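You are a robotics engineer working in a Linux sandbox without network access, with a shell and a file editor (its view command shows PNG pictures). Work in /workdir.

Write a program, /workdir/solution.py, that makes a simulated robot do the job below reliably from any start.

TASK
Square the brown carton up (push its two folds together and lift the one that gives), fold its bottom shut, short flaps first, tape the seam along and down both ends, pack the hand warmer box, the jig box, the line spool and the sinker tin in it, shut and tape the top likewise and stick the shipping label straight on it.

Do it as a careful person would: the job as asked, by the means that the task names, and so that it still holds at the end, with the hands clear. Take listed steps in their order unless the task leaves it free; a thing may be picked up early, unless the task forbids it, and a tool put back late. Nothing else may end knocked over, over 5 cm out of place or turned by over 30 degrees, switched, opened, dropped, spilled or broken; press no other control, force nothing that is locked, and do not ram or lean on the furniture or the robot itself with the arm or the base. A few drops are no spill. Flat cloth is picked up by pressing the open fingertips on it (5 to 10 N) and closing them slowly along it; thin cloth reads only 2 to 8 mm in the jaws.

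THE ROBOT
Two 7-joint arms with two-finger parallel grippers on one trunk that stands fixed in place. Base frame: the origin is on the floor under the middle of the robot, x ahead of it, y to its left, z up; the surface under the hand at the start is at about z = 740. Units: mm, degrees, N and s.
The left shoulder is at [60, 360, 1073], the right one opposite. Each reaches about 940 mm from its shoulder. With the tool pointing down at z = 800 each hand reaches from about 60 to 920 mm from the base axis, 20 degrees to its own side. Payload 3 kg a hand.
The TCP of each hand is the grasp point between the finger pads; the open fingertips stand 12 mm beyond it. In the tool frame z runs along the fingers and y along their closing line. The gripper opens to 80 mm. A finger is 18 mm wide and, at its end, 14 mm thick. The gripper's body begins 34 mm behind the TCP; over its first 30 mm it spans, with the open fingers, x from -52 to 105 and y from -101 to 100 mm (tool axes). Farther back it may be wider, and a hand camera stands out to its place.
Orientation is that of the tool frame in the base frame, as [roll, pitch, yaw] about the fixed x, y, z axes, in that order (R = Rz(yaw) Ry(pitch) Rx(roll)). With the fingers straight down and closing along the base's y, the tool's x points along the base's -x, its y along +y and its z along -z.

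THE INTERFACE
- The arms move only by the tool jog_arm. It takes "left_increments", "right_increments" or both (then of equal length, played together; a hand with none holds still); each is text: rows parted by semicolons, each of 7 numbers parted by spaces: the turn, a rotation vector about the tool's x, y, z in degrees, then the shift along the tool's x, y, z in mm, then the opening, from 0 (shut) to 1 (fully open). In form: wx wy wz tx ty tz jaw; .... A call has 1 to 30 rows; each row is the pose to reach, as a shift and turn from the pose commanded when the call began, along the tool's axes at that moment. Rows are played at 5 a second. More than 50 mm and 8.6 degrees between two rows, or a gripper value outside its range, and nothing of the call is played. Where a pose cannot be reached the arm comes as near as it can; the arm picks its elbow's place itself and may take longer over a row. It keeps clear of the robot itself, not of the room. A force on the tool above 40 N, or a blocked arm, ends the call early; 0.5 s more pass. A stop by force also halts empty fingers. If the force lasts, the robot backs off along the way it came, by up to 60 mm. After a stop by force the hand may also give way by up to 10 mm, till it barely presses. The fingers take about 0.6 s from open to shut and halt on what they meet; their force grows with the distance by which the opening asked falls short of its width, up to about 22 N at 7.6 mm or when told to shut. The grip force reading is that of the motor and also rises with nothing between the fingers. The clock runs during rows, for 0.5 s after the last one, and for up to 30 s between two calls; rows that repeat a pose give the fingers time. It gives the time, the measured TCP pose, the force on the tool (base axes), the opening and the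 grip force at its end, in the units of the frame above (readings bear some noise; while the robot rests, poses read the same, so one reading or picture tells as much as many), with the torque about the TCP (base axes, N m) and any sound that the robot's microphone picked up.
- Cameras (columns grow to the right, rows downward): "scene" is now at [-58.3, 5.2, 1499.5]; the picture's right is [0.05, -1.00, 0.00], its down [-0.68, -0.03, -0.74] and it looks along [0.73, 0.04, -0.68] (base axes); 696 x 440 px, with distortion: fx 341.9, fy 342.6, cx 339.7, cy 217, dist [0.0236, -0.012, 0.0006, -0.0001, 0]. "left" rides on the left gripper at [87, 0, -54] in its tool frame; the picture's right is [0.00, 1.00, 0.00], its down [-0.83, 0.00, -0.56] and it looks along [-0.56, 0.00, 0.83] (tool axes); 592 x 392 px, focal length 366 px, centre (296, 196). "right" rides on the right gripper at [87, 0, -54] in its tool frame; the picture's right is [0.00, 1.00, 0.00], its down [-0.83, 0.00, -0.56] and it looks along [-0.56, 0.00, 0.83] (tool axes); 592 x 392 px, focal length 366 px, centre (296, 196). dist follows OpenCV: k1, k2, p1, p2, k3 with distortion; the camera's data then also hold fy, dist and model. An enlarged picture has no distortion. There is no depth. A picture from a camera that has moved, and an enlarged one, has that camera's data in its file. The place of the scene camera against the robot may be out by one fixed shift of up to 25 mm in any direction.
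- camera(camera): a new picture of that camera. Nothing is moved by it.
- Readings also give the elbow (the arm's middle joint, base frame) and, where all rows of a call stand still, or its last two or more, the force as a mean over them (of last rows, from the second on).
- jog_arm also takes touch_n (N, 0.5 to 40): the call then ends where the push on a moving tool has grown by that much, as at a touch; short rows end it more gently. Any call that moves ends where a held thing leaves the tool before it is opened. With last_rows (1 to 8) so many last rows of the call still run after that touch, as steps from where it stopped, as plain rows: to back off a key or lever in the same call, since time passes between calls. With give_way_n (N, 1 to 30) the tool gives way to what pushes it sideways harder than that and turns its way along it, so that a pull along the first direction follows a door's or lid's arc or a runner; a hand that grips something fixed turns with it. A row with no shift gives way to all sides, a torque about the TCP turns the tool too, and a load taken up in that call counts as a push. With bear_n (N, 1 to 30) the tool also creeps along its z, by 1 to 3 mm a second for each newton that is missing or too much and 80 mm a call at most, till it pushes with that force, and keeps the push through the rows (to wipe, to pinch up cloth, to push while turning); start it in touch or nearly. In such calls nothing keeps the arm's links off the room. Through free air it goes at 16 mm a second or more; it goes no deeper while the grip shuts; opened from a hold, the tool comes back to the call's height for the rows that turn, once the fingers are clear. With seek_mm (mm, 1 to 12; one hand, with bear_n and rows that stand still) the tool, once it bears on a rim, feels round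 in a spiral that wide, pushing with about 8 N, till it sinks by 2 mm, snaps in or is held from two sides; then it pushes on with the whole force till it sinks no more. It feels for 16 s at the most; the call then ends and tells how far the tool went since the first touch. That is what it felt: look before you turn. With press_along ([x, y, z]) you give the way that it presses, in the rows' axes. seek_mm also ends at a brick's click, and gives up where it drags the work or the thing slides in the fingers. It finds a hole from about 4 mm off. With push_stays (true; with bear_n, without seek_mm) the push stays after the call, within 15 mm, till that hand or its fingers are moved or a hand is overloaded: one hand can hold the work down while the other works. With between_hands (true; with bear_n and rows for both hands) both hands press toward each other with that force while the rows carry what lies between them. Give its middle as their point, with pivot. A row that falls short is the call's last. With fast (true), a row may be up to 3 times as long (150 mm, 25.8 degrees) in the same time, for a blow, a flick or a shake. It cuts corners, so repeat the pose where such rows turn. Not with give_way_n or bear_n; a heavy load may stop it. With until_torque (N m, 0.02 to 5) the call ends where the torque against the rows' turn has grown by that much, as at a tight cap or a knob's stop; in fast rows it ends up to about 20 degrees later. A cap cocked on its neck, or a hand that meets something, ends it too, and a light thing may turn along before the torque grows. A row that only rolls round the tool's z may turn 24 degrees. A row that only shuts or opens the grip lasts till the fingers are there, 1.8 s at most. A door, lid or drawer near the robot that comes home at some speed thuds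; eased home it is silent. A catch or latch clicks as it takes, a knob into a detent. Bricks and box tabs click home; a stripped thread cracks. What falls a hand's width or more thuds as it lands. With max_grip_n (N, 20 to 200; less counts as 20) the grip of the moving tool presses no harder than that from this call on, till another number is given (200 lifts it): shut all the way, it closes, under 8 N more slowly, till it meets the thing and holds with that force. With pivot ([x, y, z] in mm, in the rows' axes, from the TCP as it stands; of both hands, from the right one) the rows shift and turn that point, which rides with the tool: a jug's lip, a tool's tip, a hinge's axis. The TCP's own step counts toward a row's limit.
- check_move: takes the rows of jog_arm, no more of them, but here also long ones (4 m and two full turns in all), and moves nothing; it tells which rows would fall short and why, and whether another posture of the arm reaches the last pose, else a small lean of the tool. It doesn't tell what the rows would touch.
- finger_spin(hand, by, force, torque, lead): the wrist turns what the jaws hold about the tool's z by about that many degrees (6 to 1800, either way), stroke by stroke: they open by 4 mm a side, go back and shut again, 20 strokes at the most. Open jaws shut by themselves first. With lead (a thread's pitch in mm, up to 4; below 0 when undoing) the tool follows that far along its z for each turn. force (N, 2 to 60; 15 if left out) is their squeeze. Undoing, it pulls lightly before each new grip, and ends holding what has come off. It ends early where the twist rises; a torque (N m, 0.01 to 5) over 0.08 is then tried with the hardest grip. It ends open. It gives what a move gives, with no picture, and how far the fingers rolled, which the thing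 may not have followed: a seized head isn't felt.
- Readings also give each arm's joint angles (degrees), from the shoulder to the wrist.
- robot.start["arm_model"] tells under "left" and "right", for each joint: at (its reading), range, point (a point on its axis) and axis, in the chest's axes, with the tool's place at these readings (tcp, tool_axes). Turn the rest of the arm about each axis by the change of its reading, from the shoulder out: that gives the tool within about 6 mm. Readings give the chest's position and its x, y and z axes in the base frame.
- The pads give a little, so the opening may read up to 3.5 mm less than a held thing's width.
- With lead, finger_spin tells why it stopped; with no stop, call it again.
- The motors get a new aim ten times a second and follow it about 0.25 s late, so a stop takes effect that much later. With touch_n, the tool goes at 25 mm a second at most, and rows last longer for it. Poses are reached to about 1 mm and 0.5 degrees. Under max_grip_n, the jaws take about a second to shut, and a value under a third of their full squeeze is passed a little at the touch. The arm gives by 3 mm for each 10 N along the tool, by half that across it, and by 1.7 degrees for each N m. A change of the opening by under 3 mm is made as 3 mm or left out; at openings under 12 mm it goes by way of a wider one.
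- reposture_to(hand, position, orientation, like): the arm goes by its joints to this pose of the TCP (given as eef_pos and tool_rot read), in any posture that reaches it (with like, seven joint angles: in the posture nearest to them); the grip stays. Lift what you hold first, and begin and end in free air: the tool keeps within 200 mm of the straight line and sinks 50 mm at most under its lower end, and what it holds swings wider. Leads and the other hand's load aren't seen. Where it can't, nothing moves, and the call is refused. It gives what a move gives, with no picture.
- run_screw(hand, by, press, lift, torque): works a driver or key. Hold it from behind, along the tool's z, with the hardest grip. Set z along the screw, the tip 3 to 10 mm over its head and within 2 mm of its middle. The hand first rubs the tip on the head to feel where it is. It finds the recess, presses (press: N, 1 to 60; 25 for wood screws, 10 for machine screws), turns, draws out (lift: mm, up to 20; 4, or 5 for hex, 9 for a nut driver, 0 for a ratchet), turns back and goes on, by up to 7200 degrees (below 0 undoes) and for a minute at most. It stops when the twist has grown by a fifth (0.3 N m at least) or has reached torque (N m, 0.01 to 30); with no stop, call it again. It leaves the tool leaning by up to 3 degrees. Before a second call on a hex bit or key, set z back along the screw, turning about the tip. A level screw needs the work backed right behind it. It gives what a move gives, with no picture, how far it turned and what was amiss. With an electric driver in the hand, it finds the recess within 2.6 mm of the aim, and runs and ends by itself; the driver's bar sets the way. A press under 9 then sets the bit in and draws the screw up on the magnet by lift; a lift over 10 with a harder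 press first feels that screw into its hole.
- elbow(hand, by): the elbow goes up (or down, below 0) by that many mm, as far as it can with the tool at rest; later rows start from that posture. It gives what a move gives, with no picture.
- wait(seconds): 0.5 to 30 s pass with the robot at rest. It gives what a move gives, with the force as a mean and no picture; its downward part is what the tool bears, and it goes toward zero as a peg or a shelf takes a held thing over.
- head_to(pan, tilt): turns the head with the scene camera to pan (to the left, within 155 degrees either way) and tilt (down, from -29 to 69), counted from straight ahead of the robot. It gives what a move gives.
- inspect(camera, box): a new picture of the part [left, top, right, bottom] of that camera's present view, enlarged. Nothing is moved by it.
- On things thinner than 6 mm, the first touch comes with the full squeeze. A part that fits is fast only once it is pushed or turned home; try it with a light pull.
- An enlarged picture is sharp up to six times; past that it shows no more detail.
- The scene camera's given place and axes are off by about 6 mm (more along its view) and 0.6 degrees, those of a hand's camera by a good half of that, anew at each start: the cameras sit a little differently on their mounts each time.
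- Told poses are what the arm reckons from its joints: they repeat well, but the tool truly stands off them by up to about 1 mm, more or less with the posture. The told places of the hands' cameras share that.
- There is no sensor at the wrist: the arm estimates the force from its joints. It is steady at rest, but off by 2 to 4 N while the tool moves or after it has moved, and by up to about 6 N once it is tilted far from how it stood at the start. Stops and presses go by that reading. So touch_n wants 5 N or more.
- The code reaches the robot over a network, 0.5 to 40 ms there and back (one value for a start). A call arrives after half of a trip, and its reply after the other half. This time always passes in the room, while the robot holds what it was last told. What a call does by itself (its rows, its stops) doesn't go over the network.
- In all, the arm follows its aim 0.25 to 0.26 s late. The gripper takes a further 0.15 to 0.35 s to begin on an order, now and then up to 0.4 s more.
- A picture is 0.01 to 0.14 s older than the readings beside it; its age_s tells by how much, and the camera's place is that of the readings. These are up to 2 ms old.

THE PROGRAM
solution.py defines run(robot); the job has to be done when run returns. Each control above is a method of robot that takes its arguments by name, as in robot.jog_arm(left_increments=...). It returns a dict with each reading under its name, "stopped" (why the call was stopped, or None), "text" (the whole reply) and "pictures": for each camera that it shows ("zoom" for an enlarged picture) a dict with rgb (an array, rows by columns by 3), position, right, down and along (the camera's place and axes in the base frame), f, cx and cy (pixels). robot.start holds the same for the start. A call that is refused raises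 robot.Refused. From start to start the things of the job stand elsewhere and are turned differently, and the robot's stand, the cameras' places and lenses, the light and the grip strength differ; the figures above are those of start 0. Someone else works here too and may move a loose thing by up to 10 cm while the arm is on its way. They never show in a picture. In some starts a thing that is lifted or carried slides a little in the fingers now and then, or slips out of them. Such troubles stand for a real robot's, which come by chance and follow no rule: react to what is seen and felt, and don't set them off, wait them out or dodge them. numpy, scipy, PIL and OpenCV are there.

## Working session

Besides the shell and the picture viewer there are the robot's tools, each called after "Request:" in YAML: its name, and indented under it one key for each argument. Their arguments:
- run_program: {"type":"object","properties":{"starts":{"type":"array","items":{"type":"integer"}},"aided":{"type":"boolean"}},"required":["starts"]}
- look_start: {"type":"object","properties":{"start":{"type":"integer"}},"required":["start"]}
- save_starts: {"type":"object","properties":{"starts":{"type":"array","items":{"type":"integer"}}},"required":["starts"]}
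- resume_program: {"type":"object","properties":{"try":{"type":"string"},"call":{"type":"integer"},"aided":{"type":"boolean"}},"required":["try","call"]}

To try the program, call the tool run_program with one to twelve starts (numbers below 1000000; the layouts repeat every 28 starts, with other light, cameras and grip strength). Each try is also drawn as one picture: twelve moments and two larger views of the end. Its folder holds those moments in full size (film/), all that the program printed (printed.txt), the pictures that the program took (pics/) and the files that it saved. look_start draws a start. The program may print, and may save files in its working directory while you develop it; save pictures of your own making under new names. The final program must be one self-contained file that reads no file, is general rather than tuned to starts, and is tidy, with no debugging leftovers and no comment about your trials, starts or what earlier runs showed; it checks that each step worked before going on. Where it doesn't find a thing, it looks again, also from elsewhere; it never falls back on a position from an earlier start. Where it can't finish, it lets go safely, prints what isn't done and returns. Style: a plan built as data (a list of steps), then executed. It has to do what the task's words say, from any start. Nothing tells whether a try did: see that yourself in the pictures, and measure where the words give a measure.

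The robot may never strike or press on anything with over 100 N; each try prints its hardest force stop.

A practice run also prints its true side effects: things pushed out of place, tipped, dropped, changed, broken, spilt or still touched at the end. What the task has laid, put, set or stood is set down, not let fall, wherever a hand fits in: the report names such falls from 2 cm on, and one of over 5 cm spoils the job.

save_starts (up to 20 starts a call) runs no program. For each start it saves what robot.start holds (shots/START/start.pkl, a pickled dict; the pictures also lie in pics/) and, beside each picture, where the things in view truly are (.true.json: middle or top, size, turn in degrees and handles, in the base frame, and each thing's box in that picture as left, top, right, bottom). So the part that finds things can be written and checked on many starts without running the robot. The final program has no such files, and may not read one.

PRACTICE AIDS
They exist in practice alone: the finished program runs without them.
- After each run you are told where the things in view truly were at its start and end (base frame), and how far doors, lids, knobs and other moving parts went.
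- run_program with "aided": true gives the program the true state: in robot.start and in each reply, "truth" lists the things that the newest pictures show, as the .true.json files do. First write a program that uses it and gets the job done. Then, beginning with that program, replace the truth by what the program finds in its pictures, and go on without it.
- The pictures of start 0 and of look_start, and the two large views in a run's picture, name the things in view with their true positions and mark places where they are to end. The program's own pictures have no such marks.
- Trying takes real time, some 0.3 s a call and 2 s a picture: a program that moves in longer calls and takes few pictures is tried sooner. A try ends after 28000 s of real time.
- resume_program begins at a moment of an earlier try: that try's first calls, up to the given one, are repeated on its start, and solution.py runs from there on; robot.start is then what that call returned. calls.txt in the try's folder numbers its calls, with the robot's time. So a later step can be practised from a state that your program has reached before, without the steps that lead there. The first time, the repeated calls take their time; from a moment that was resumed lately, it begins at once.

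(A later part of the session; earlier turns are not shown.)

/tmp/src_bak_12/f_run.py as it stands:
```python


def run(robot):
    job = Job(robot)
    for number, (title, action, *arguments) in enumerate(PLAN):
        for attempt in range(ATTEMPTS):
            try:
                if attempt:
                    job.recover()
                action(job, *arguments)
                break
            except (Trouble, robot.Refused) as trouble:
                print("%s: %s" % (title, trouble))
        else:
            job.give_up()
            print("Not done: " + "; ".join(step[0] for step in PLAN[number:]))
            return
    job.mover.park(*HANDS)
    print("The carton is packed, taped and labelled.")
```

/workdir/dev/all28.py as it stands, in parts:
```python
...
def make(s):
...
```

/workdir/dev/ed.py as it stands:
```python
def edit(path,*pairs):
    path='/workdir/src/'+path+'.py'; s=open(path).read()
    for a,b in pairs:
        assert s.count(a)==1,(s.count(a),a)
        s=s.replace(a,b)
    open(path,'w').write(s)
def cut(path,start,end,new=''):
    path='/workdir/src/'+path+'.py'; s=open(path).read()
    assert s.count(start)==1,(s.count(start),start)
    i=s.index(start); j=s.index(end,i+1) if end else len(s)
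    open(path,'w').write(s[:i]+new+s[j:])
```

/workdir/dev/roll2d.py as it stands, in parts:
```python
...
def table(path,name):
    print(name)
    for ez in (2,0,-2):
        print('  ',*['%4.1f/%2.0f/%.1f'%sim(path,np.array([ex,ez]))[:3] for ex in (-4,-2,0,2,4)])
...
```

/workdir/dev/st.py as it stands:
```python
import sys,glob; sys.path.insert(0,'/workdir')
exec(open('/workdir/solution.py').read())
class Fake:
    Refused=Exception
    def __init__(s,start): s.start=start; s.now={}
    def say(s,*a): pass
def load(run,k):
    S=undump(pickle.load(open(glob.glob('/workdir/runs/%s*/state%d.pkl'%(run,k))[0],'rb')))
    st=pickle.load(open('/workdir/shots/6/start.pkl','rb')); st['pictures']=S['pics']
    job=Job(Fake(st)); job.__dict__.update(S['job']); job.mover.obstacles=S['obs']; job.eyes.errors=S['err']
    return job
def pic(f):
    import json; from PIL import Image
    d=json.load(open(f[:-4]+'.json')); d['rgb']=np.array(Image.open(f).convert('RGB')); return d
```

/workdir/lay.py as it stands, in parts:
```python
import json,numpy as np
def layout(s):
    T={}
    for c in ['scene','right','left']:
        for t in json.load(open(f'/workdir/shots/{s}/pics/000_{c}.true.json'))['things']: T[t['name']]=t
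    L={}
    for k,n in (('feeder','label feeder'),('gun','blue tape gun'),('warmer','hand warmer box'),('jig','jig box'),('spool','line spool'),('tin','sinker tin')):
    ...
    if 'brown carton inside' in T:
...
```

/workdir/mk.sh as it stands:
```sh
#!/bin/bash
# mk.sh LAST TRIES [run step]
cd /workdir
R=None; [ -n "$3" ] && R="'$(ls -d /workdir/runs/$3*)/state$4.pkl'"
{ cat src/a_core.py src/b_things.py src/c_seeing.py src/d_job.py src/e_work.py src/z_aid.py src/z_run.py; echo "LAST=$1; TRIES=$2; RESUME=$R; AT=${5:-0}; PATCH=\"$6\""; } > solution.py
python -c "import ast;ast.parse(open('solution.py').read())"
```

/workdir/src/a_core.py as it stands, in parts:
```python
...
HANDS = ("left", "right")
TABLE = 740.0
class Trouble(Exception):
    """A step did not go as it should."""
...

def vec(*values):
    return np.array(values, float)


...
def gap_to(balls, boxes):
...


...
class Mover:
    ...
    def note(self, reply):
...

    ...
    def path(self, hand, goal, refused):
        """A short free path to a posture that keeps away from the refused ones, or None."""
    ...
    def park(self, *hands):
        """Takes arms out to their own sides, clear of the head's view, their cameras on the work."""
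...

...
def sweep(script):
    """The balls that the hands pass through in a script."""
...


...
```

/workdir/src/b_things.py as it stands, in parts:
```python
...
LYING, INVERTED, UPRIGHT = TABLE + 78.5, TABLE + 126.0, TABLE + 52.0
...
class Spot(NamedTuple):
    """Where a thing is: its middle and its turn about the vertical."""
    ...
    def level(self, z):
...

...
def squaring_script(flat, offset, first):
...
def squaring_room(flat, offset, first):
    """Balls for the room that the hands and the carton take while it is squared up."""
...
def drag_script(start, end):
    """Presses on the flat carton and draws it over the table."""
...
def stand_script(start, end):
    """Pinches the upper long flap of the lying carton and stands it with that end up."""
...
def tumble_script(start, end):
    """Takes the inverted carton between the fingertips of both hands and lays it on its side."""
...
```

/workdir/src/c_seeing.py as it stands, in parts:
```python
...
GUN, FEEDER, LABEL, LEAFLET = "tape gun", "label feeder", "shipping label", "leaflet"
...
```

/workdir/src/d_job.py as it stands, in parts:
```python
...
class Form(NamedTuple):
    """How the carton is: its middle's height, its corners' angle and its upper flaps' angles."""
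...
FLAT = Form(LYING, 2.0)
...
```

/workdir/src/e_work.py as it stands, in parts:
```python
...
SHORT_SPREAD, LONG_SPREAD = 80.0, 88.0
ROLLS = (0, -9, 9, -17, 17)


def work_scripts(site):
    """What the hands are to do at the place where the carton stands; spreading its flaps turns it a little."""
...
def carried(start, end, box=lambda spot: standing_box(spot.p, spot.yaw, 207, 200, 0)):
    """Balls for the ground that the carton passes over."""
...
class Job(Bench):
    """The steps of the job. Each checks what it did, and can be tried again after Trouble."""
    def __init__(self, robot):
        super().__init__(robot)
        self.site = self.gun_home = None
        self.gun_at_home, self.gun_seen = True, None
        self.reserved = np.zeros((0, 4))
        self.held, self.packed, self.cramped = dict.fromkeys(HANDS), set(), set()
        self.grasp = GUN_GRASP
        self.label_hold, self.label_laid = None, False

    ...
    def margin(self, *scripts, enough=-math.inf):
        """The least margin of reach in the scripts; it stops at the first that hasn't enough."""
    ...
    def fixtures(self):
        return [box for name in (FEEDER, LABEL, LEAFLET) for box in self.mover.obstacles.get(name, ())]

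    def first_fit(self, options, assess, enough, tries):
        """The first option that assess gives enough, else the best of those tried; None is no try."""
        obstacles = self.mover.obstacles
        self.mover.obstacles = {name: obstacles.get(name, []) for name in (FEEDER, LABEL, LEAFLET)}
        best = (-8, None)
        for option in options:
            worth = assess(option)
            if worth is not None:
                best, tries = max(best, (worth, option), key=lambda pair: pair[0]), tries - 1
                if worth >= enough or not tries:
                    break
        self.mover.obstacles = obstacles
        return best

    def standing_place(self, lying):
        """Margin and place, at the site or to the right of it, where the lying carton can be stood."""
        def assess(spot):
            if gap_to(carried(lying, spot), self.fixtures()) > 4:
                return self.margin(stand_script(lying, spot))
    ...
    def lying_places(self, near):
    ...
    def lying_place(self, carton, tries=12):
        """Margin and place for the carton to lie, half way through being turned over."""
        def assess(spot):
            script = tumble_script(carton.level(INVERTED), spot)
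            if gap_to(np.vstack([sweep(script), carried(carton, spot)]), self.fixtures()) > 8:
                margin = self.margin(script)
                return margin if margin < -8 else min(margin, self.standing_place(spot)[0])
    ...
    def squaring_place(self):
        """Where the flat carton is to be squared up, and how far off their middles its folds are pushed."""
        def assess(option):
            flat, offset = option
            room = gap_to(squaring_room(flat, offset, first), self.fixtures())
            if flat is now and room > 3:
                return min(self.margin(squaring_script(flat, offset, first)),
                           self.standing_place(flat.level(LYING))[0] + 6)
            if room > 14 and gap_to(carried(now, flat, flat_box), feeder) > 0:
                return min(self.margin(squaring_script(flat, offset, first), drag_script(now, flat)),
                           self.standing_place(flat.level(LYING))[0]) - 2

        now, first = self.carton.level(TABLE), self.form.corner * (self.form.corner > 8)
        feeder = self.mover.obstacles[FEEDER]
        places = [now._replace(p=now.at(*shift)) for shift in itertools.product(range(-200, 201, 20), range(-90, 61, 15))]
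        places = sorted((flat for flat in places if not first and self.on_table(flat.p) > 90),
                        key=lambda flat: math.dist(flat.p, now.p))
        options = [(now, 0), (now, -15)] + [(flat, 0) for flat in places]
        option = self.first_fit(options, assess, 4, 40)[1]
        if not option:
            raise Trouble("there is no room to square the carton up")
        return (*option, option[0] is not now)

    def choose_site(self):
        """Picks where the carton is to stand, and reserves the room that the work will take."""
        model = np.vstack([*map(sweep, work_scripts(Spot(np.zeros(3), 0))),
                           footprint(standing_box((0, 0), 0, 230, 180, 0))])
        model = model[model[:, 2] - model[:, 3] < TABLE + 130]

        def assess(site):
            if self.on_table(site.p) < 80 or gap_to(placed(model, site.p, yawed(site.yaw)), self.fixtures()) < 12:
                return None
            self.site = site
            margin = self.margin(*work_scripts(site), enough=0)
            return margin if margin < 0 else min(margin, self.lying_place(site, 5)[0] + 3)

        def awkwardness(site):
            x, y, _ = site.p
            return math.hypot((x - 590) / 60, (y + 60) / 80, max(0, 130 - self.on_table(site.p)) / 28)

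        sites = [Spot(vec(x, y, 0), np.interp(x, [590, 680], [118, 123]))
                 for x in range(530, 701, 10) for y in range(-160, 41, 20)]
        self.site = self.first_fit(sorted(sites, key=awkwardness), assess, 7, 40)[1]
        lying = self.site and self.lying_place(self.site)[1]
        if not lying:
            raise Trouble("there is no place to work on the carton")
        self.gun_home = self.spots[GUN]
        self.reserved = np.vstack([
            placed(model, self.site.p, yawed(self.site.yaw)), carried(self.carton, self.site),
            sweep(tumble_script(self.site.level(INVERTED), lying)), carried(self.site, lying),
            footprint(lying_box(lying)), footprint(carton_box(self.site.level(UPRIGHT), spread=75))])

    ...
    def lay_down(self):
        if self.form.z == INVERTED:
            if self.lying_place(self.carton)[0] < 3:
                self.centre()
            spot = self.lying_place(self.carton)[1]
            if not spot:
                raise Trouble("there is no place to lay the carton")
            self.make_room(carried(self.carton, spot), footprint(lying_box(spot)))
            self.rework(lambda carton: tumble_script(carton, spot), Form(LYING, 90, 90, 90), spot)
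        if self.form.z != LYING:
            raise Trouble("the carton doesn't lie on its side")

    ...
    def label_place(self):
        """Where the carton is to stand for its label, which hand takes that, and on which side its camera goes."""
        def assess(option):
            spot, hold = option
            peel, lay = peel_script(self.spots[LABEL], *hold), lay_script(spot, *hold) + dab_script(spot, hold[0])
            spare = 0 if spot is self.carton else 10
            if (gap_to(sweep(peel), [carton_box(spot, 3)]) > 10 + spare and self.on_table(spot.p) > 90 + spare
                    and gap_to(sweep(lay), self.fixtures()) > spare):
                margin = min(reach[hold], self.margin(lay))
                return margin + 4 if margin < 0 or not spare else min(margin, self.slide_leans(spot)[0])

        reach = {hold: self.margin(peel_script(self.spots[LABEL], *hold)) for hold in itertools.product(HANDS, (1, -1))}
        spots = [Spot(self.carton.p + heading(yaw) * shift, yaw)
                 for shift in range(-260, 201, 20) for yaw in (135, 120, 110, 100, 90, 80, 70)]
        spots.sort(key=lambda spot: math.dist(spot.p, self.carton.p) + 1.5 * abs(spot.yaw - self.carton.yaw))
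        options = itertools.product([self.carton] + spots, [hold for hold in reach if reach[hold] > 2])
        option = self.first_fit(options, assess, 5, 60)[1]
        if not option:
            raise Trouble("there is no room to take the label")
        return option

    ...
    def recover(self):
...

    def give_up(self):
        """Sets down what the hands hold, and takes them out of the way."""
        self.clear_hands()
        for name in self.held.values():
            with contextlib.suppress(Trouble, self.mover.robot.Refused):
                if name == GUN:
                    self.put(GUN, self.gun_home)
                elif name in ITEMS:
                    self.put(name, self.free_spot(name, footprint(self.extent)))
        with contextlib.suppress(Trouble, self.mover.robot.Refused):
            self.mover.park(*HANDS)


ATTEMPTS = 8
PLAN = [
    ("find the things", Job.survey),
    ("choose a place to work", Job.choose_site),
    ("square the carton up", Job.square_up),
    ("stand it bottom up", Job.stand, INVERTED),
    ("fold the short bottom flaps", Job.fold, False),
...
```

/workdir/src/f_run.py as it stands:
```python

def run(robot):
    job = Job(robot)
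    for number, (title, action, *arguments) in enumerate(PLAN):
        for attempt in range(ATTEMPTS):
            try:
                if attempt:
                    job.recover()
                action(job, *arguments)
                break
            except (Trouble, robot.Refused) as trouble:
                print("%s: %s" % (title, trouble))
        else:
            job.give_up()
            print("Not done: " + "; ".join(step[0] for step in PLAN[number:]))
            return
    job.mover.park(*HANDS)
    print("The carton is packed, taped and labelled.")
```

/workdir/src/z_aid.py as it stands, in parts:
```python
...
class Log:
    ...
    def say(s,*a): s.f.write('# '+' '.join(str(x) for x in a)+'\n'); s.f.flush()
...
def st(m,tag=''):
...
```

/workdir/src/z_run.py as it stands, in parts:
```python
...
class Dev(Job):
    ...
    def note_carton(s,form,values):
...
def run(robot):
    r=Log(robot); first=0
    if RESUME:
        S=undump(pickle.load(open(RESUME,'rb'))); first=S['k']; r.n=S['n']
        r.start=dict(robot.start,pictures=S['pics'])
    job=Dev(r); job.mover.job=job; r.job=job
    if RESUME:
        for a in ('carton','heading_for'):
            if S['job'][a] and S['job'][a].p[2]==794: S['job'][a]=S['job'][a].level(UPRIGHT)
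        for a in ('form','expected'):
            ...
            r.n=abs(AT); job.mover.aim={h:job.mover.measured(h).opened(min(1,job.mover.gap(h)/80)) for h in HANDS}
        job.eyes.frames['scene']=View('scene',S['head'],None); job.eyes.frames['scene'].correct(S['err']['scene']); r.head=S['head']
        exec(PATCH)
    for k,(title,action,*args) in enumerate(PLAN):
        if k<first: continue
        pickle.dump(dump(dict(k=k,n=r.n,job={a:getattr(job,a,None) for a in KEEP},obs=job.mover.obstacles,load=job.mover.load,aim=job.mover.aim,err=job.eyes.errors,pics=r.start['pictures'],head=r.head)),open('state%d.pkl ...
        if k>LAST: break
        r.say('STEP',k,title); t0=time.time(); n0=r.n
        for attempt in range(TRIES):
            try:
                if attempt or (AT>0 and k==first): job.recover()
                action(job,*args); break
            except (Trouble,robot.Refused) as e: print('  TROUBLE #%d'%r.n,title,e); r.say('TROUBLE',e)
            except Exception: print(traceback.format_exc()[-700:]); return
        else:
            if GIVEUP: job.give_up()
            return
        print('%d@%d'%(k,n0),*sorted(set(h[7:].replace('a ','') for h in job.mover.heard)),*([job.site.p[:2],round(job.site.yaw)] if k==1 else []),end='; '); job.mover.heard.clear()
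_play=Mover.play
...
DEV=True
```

View /workdir/runs/079_start18/film.png

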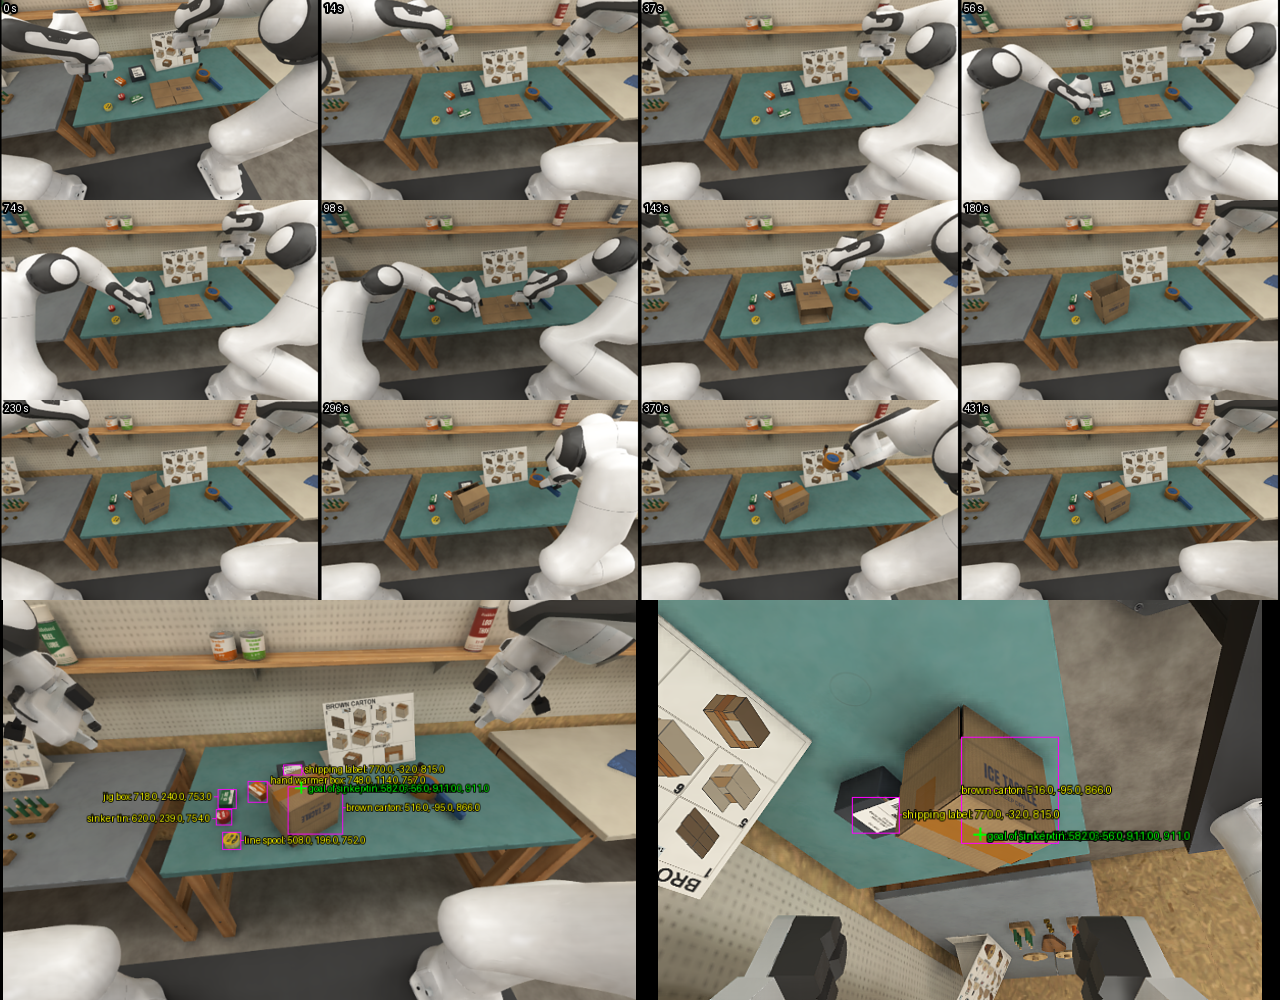

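```bash
cd /workdir && sed -n '/^def flap_pinch/,/^def on_flap/p' src/b_things.py; cat > /tmp/t1.py <<'E'
exec(open('/workdir/dev/st.py').read())
job=load('079_start18',7)
print(job.site,job.carton,job.table.round(), job.spots[FEEDER])
obs=job.mover.obstacles; job.mover.obstacles={n:obs[n] for n in (FEEDER,LABEL,LEAFLET)}
for c in (job.carton, job.site):
  print('--',c)
  for spot in job.lying_places(c):
    script=tumble_script(c.level(INVERTED),spot)
    g1=gap_to(sweep(script),job.fixtures()); g2=gap_to(carried(c,spot),job.fixtures())
    print((spot.p-c.p)[:2].round(),'%.0f %.0f'%(g1,g2), ('m %.0f st %.0f'%(job.margin(script),job.standing_place(spot)[0])) if min(g1,g2)>0 else '')
E
OMP_NUM_THREADS=1 python /tmp/t1.py
```

```text
def flap_pinch(carton, pitch, up, jaw=0.0):
    """The right hand on the long flap that is uppermost at a pitch of 0, and the far one at 90."""
    out = -carton.across * cosd(pitch) + Z * sind(pitch)
    side = carton.across * sind(pitch) + Z * cosd(pitch)
    R = frame(-out * cosd(23) - carton.along * sind(23), x=-carton.along)
    crease = carton.p + side * 76.75 + out * LONG_CREASE + Z * up
    sag = rot(carton.along, pitch / 30)
    return Pose(crease + sag @ out * 60, sag @ R, jaw)


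def set_down_script(end):
    return [dict(right=[flap_pinch(end, 90, 12)], step=10), dict(right=[flap_pinch(end, 90, -1)], step=3),
            dict(right=[flap_pinch(end, 90, -1, 0.4)] * 4), dict(right=[flap_pinch(end, 90, 70, 0.4)])]


def stand_script(start, end):
    """Pinches the upper long flap of the lying carton and stands it with that end up."""
    near = flap_pinch(start, 0, 0, 0.5)
    swing = [flap_pinch(start.toward(end, s), 90 * s, 40 + 30 * math.sin(math.pi * s)) for s in np.linspace(0, 1, 16)]
    return [dict(right=[near.moved(Z * 20 - start.across * 55)]),
            dict(right=[near.moved(-start.across * 40), near], step=15), dict(right=[near.opened(0.0)] * 4),
            dict(right=swing[:1], step=8), dict(right=swing), *set_down_script(end)]


def carry_script(start, end):
    """Takes the open tube along by a flap; squeezed by its ends, it would go out of square."""
    return [dict(right=[flap_pinch(start, 90, 70, 0.5)]), dict(right=[flap_pinch(start, 90, 0, 0.5)], step=15),
            dict(right=[flap_pinch(start, 90, 0)] * 4), dict(right=[flap_pinch(start, 90, 15)], step=5),
            *set_down_script(end)]


def tumble_script(start, end):
    """Takes the inverted carton between the fingertips of both hands and lays it on its side."""
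    def both(share, half, up=0.0):
        carton = start.toward(end, share)._replace(yaw=start.toward(end, min(1, 2 * share)).yaw)
        roll = rot(carton.along, 90 * share)
        middle = carton.p + roll @ (Z * 15 - carton.across * 35) + Z * up
        lean = roll @ (carton.across * sind(65) - Z * cosd(65))
        poses = []
        for push, tilt in ((-carton.along, 2), (carton.along, 11)):
            R = frame(push * cosd(tilt) + lean * sind(tilt), x=-lean)
            poses.append(Pose(middle - push * half - R @ vec(9, 0, 12), R, 0.4))
        return poses
    swing = [both(s, 98, 15 + 50 * math.sin(math.pi * s)) for s in np.linspace(0, 1, 16)]
    return [together([both(0, 145, 40)]), together([both(0, 130)]), together([both(0, 110)], step=8),
            together([both(0, 98)], step=3), together([both(0, 98, 15)], step=8), together(swing),
            together([both(1, 98)], step=4), together([both(1, 115)], step=5),
            together([both(1, 145, 30), both(1, 150, 130)])]


def on_flap(crease, inward, angle, radius, R, gap):
Spot(p=array([580., -60.,   0.]), yaw=np.float64(118.0)) Spot(p=array([582.04824791, -48.74505113, 866.        ]), yaw=np.float64(118.57343110858756)) [[ 1123.  -999.]
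 [ 1107. -1001.]
 [ 1010. -1005.]
 [  778. -1007.]
 [  410.  -754.]
 [  409.  -742.]
 [  408.  -727.]
 [  408.  -650.]
 [  408.  -630.]
 [  408.  -423.]
 [  409.    71.]
 [  412.   382.]
 [  413.   393.]
 [  423.   404.]
 [  431.   409.]
 [  461.   410.]
 [  552.   409.]
 [  868.   403.]
 [  925.   402.]
 [ 1040.   399.]
 [ 1120.   396.]
 [ 1124.   395.]
 [ 1128.   380.]
 [ 1129.   347.]
 [ 1130.   308.]
 [ 1127.  -749.]
 [ 1126.  -973.]] Spot(p=array([800.3025114 , -27.37693842, 777.5       ]), yaw=np.float64(10.945719497608543))
-- Spot(p=array([582.04824791, -48.74505113, 866.        ]), yaw=np.float64(118.57343110858756))
[ 10. -50.] 64 3 m 26 st 23
[ 40. -50.] 43 -8 
[ 10. -15.] 89 3 m 26 st 28
[ 40. -15.] 73 -12 
[-20. -50.] 86 3 m 26 st 20
[ 70. -50.] 31 -14 
[ 10. -85.] 40 3 m 26 st 18
[ 40. -85.] 20 -4 
[-20. -15.] 109 3 m 26 st 26
[ 70. -15.] 53 -14 
[10. 20.] 83 3 m 26 st 33
[40. 20.] 70 -14 
[-20. -85.] 64 3 m 26 st 16
[ 70. -85.] -3 -14 
[-20.  20.] 98 3 m 26 st 31
[70. 20.] 55 -14 
[-50. -50.] 108 3 m 26 st 16
[-50. -15.] 132 3 m 26 st 19
[  10. -120.] 24 3 m 26 st 13
[  40. -120.] -5 1 
[-50. -85.] 92 3 m 25 st 12
[ -20. -120.] 54 3 m 25 st 11
[  70. -120.] -18 -14 
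[-50.  20.] 114 3 m 26 st 30
[10. 55.] 54 3 m 26 st 38
[40. 55.] 38 -14 
[-20.  55.] 68 3 m 26 st 36
[70. 55.] 30 -14 
[ -50. -120.] 84 3 m 25 st 5
[-50.  55.] 89 3 m 26 st 34
-- Spot(p=array([580., -60.,   0.]), yaw=np.float64(118.0))
[ 10. -50.] 59 14 m 27 st 21
[ 40. -50.] 35 -6 
[ 10. -15.] 82 14 m 27 st 26
[ 40. -15.] 64 -8 
[-20. -50.] 79 14 m 27 st 18
[ 70. -50.] 20 -14 
[ 10. -85.] 35 14 m 27 st 16
[ 40. -85.] 13 -1 
[-20. -15.] 104 14 m 27 st 23
[ 70. -15.] 46 -14 
[10. 20.] 94 14 m 27 st 31
[40. 20.] 81 -12 
[-20. -85.] 61 14 m 26 st 14
[ 70. -85.] -10 -14 
[-20.  20.] 109 14 m 27 st 29
[70. 20.] 66 -14 
[-50. -50.] 104 14 m 26 st 17
[-50. -15.] 125 14 m 27 st 22
[  10. -120.] 26 14 m 26 st 12
[  40. -120.] -4 5 
[-50. -85.] 90 14 m 26 st 12
[ -20. -120.] 56 14 m 26 st 7
[  70. -120.] -23 -12 
[-50.  20.] 124 14 m 27 st 28
[10. 55.] 65 14 m 27 st 36
[40. 55.] 49 -14 
[-20.  55.] 79 14 m 27 st 35
[70. 55.] 38 -14 
[ -50. -120.] 86 14 m 26 st -8
[-50.  55.] 98 14 m 27 st 32
```

```bash
cd /workdir && cat > /tmp/e3.py <<'E'
import sys; sys.path.insert(0,'/workdir/dev')
from ed import *
edit('a_core',('''def vec(*values):''','''class NoRoom(Trouble):
    """The things that are to stay where they are leave too little room."""


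def vec(*values):'''))
edit('e_work',
('''        self.reserved = np.zeros((0, 4))
''','''        self.reserved, self.slack = np.zeros((0, 4)), 0.0
'''),
('''        return [box for name in (FEEDER, LABEL, LEAFLET) for box in self.mover.obstacles.get(name, ())]
''','''        """The things that are to stay where they are, less the slack that is allowed where room is short."""
        return [box._replace(half=np.maximum(box.half - (self.slack, self.slack, 0), 1))
                for name in FIXTURES for box in self.mover.obstacles.get(name, ())]

    def has_way(self, start, end, gap):
        """Whether the carton keeps a gap to the fixtures on its way, or at least the one that it has."""
        now = gap_to(carried(start, start), self.fixtures())
        return gap_to(carried(start, end), self.fixtures()) > min(gap, now - 1)
'''),
('''for name in (FEEDER, LABEL, LEAFLET)}''','''for name in FIXTURES}'''),
('''ROLLS = (0, -9, 9, -17, 17)
''','''ROLLS = (0, -9, 9, -17, 17)
FIXTURES = (FEEDER, LABEL, LEAFLET)
ATTEMPTS = 8
'''),
('''ATTEMPTS = 8
PLAN''','''PLAN'''),
('''            if gap_to(carried(lying, spot), self.fixtures()) > 4:''','''            if self.has_way(lying, spot, 4):'''),
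('''            if gap_to(np.vstack([sweep(script), carried(carton, spot)]), self.fixtures()) > 8:''',
'''            if gap_to(sweep(script), self.fixtures()) > 8 and self.has_way(carton, spot, 8):'''),
('Trouble("there is no room to square the carton up")','NoRoom("there is no room to square the carton up")'),
('Trouble("there is no place to work on the carton")','NoRoom("there is no place to work on the carton")'),
('Trouble("there is no place to lay the carton")','NoRoom("there is no place to lay the carton")'),
('Trouble("there is no room to take the label")','NoRoom("there is no room to take the label")'),
('''    def give_up(self):''','''    def carry_out(self, title, action, *arguments):
        """Does one step of the plan, trying again after trouble; False if it can't be done."""
        self.slack = 0.0
        for attempt in range(ATTEMPTS):
            try:
                if attempt:
                    self.recover()
                action(self, *arguments)
                return True
            except (Trouble, self.mover.robot.Refused) as trouble:
                print("%s: %s" % (title, trouble))
                if DEV: print('   at #%d'%self.mover.robot.n); self.mover.robot.say('TROUBLE',trouble)
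                self.slack += 4 * isinstance(trouble, NoRoom)
        return False

    def give_up(self):'''))
open('/workdir/src/f_run.py','w').write('''

def run(robot):
    job = Job(robot)
    for number, step in enumerate(PLAN):
        if not job.carry_out(*step):
            job.give_up()
            print("Not done: " + "; ".join(title for title, *_ in PLAN[number:]))
            return
    job.withdraw()
    print("The carton is packed, taped and labelled.")
''')
edit('e_work',('''        with contextlib.suppress(Trouble, self.mover.robot.Refused):
            self.mover.park(*HANDS)
''','''        self.withdraw()

    def withdraw(self):
        with contextlib.suppress(Trouble, self.mover.robot.Refused):
            self.mover.park(*HANDS)
'''))
cut('z_run','''        for attempt in range(TRIES):''','''        print('%d@%d'%(k,n0)''','''        try:
            if AT>0 and k==first: job.recover()
            if not job.carry_out(title,action,*args):
                if GIVEUP: job.give_up()
                return
        except Exception: print(traceback.format_exc()[-700:]); return
''')
edit('z_run',("    r=Log(robot); first=0","    global ATTEMPTS; ATTEMPTS=TRIES\n    r=Log(robot); first=0"))
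E
python /tmp/e3.py && ./mk.sh 99 8 && cat > dev/mc28.py <<'E'
exec(open('/workdir/dev/all28.py').read().split("def one")[0])
def jig(spot,rng,d,a): return Spot(spot.p+vec(*rng.uniform(-d,d,2),0),spot.yaw+rng.uniform(-a,a))
def one(arg):
    s,seed=arg; rng=np.random.default_rng(seed*100+s)
    job=make(s); t0=time.time(); o='%2d/%d'%(s,seed); bad=False
    sh=vec(*rng.uniform(-6,6,2),0)
    for n in (FEEDER,LABEL): job.note(n,job.spots[n]._replace(p=job.spots[n].p+sh))
    job.table=job.table+np.float32([rng.uniform(-8,8),0])
    c=jig(job.carton,rng,6,1); job.note_carton(FLAT,(*c.p[:2],c.yaw,2,0,0,0,0))
    try:
        job.choose_site(); S=job.site; m=job.margin(*work_scripts(S)); o+=' site %d,%d m%.0f'%(*S.p[:2],m); bad|=m<3
        p,off,e=job.squaring_place(); o+=' sq %s %d'%((p.p-job.carton.p)[:2].round() if e else '-',off)
        if e:
            for k in range(3):
                p2=jig(p,rng,6,2); job.note_carton(FLAT,(*p2.p[:2],p2.yaw,2,0,0,0,0)); e2=job.squaring_place()[2]; o+=' AGAIN'*e2; bad|=e2
        for k in range(3):
            l=jig(p,rng,10,4).level(LYING); m,sp=job.standing_place(l); o+=' st %.0f'%m; bad|=m<0
        for k in range(3):
            c=jig(S,rng,14,3).level(INVERTED); job.note_carton(Form(INVERTED,90,90,90),(*c.p[:2],c.yaw,90,90,90,90,90))
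            m,ly=job.lying_place(c); o+=' ly %.0f'%m; bad|=m<3
            if ly: m,sp=job.standing_place(jig(ly,rng,8,3)); o+='/%.0f'%m; bad|=m<0
        for k in range(2):
            c=jig(S,rng,16,3); job.note_carton(Form(UPRIGHT,90,90,90),(*c.p[:2],c.yaw-4,90,90,90,90,90)); sp,side=job.label_place()
            o+=' label %s'%('-' if sp is job.carton else '%d,%d,%d'%(*sp.p[:2],sp.yaw))
            if sp is not job.carton:
                c=jig(sp,rng,7,2); job.note_carton(Form(UPRIGHT,90,90,90),(*c.p[:2],c.yaw,90,90,90,90,90)); o+=' again'*(job.label_place()[0] is not job.carton)
    except Trouble as e: o+=' TROUBLE %s'%e; bad=True
    return ('BAD ' if bad else 'ok  ')+o+' %.0fs'%(time.time()-t0)
if __name__=='__main__':
    for o in mp.Pool(2).imap(one,[(s,k) for k in eval(sys.argv[2]) for s in eval(sys.argv[1])]): print(o,flush=True)
E
OMP_NUM_THREADS=1 timeout 570 python dev/mc28.py "range(28)" "range(2)" > /tmp/mc.txt 2>&1; grep -c "^ok" /tmp/mc.txt; grep -v "^ok" /tmp/mc.txt; grep -c again /tmp/mc.txt
```

```text
50
BAD  0/0 site 680,-40 m10 sq [-59. -41.] 0 st 11 st 12 st 11 ly 0/12 ly 12/12 ly 4/13 label 724,-157,110 label 687,-147,100 26s
BAD 14/0 site 630,-80 m12 sq [-41. -44.] 0 st 15 st 17 st 18 ly 10/13 ly -8 ly -8 label - label - 8s
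BAD 18/0 site 590,-60 m12 sq - 0 st 9 st -8 st 1 ly 22/24 ly 23/24 ly 22/23 label 540,103,110 label 625,-229,100 19s
BAD  8/1 site 590,-60 m12 sq [-59.  41.] 0 st 11 st 14 st -8 ly 23/24 ly 22/22 ly 24/23 label 576,81,90 label 579,65,100 16s
BAD 14/1 site 640,-100 m11 sq [-41. -44.] 0 st 21 st 17 st 19 ly 7/-8 ly 2/-8 ly 8/-1 label - label - 11s
BAD 17/1 site 610,-60 m11 sq [-30.   0.] 0 st 12 st -8 st 0 ly 22/20 ly 22/18 ly 26/23 label 596,-210,90 label 594,-185,80 16s
0
```

```bash
cd /workdir && python - <<'E'
import pickle
st=pickle.load(open('shots/6/start.pkl','rb'))
for j in st['arm_model']['right']['joints'] if 'joints' in st['arm_model']['right'] else st['arm_model']['right']: print(j)
E
grep -h "TROUBLE\|refus\|Refus" runs/078_start20/log.txt | cut -c1-260 | head -8; sed -n '/^def slide_script/,/^def topple_script/p' src/b_things.py; cat > /tmp/t2.py <<'E'
exec(open('/workdir/dev/all28.py').read().split("def one")[0])
job=make(18); job.choose_site(); S=job.site
job.mover.obstacles={}
for x in (530,550,570,590,620):
    print(x,[round(max(-99,job.margin(stand_script(Spot(vec(x,y,LYING),yaw),S.level(INVERTED))))) for yaw in (86,90,94) for y in (-270,-240,-210,-180)])
E
OMP_NUM_THREADS=1 python /tmp/t2.py
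```

```text
at
range
point
axis
slides
tcp
tool_axes
# TROUBLE there is no free way for the right hand
# TROUBLE there is no free way for the right hand
# TROUBLE there is no free way for the right hand
# TROUBLE there is no free way for the right hand
# TROUBLE there is no free way for the right hand
# TROUBLE there is no free way for the right hand
# TROUBLE there is no free way for the right hand
# TROUBLE there is no free way for the right hand
def slide_script(start, end, leans, squeeze=3.0):
    """Takes the standing carton by its ends, turns it and slides it; a heavy one follows only lengthwise."""
    def both(carton, half, up=0.0):
        poses = []
        for side, lean in zip((1, -1), leans):
            R = frame(-carton.along * side * sind(lean) - Z * cosd(lean), x=-Z)
            poses.append(Pose(carton.at(half * side, 0, 20 + up) - R @ vec(-9, 0, 12), R, 0.75))
        return poses
    held = HALF_LENGTH - squeeze
    return [together([both(start, 135, 90)]), together([both(start, 128)]), together([both(start, 112)], step=8),
            together([both(start, held)], step=3),
            together([both(start._replace(yaw=end.yaw), held), both(end, held)], step=8, turn=3),
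            together([both(end, 120)], step=6), together([both(end, 130, 20), both(end, 135, 100)])]


def topple_script(hand, middle, thickness, way, side):
530 [-99, -33, 11, 14, -99, -99, 1, 9, -99, -99, -99, 2]
550 [-99, 4, 12, 17, -99, -99, 5, 12, -99, -99, -99, 7]
570 [-26, 11, 14, 16, -99, -13, 11, 14, -99, -99, -8, 11]
590 [5, 13, 16, 20, -75, 5, 13, 16, -99, -77, 6, 13]
620 [13, 16, 19, 23, 8, 13, 16, 20, 0, 8, 13, 16]
```

```bash
cd /workdir && cat > /tmp/e4.py <<'E'
import sys; sys.path.insert(0,'/workdir/dev')
from ed import *
cut('e_work','''            room = gap_to(squaring_room(flat, offset, first), self.fixtures())''','''        now, first = self.carton.level(TABLE)''',
'''            dragged = flat is not now
            if gap_to(squaring_room(flat, offset, first), self.fixtures()) < (14 if dragged else 3):
                return None
            if dragged and gap_to(carried(now, flat, flat_box), feeder) <= 0:
                return None
            scripts = [squaring_script(flat, offset, first)] + [drag_script(now, flat)] * dragged
            astray = Spot(flat.p - (8, 8, 0), flat.yaw + 2).level(LYING)
            return min(self.margin(*scripts), self.standing_place(astray)[0] + 4) - 2 * dragged

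''')
E
python /tmp/e4.py && ./mk.sh 99 8 && OMP_NUM_THREADS=1 python dev/all28.py "range(28)" > /tmp/all_after2.txt 2>&1; diff <(sed 's/ [0-9]*s$//' /tmp/all_after.txt) <(sed 's/ [0-9]*s$//' /tmp/all_after2.txt); OMP_NUM_THREADS=1 timeout 400 python dev/mc28.py "range(28)" "[2]" > /tmp/mc.txt 2>&1; grep -c "^ok" /tmp/mc.txt; grep -v "^ok" /tmp/mc.txt
```

```text
2c2
<  1 c[ 720. -203.] f[865.   4.] site 660,-80,121 m9 sq [-55. -51.] 0 st 18 0 ly 18 0 sl 21 label 660,-200,90 l1
---
>  1 c[ 720. -203.] f[865.   4.] site 670,-60,122 m10 sq [-55. -51.] 0 st 9 0 ly 9 0 sl 7 label 670,-200,90 l1
5c5
<  4 c[ 700. -225.] f[864. -24.] site 640,-60,120 m12 sq [-60.   0.] 0 st 17 0 ly 20 0 sl 16 label 640,-220,90 l1
---
>  4 c[ 700. -225.] f[864. -24.] site 650,-60,121 m13 sq [-60.   0.] 0 st 16 0 ly 17 0 sl 7 label 650,-220,90 l1
9c9
<  8 c[ 650. -275.] f[822. -91.] site 590,-60,118 m12 sq [-60.  40.] 0 st 8 0 ly 22 0 sl 11 label 590,80,90 l1
---
>  8 c[ 650. -275.] f[822. -91.] site 600,-100,118 m10 sq [-60.  60.] 0 st 12 0 ly 18 0 sl 5 label 600,-260,90 l1
18,19c18,19
< 17 c[ 650. -275.] f[849. -87.] site 600,-60,118 m12 sq [-45.  20.] 0 st 8 0 ly 23 0 sl 22 label 600,-200,90 l1
< 18 c[ 577. -214.] f[796. -28.] site 580,-60,118 m11 sq - 0 st 6 0 ly 21 0 sl 13 label 525,90,110 l-1
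---
> 17 c[ 650. -275.] f[849. -87.] site 600,-60,118 m12 sq [-45.  40.] 0 st 11 0 ly 23 0 sl 22 label 600,-200,90 l1
> 18 c[ 577. -214.] f[796. -28.] site 590,-60,118 m12 sq [-16.  39.] 0 st 12 -45 ly 22 -45 sl 3 label 535,90,110 l-1
21c21
< 20 c[ 600. -225.] f[794. -53.] site 580,-80,118 m11 sq [-45.  20.] 0 st 10 0 ly 18 0 sl 14 label 530,6,120 l-1
---
> 20 c[ 600. -225.] f[794. -53.] site 580,-60,118 m11 sq [-45.  40.] 0 st 11 0 ly 21 0 sl 6 label 540,9,120 l-1
26
BAD  8/2 site 590,-60 m12 sq [-61.  59.] 0 AGAIN st 15 st 15 st 9 ly 24/23 ly 24/24 ly 21/19 label 572,84,100 label 573,69,100 21s
BAD 14/2 site 620,-80 m11 sq [-58. -26.] 0 st 17 st 17 st 18 ly 10/6 ly -8 ly -8 label - label - 8s
```

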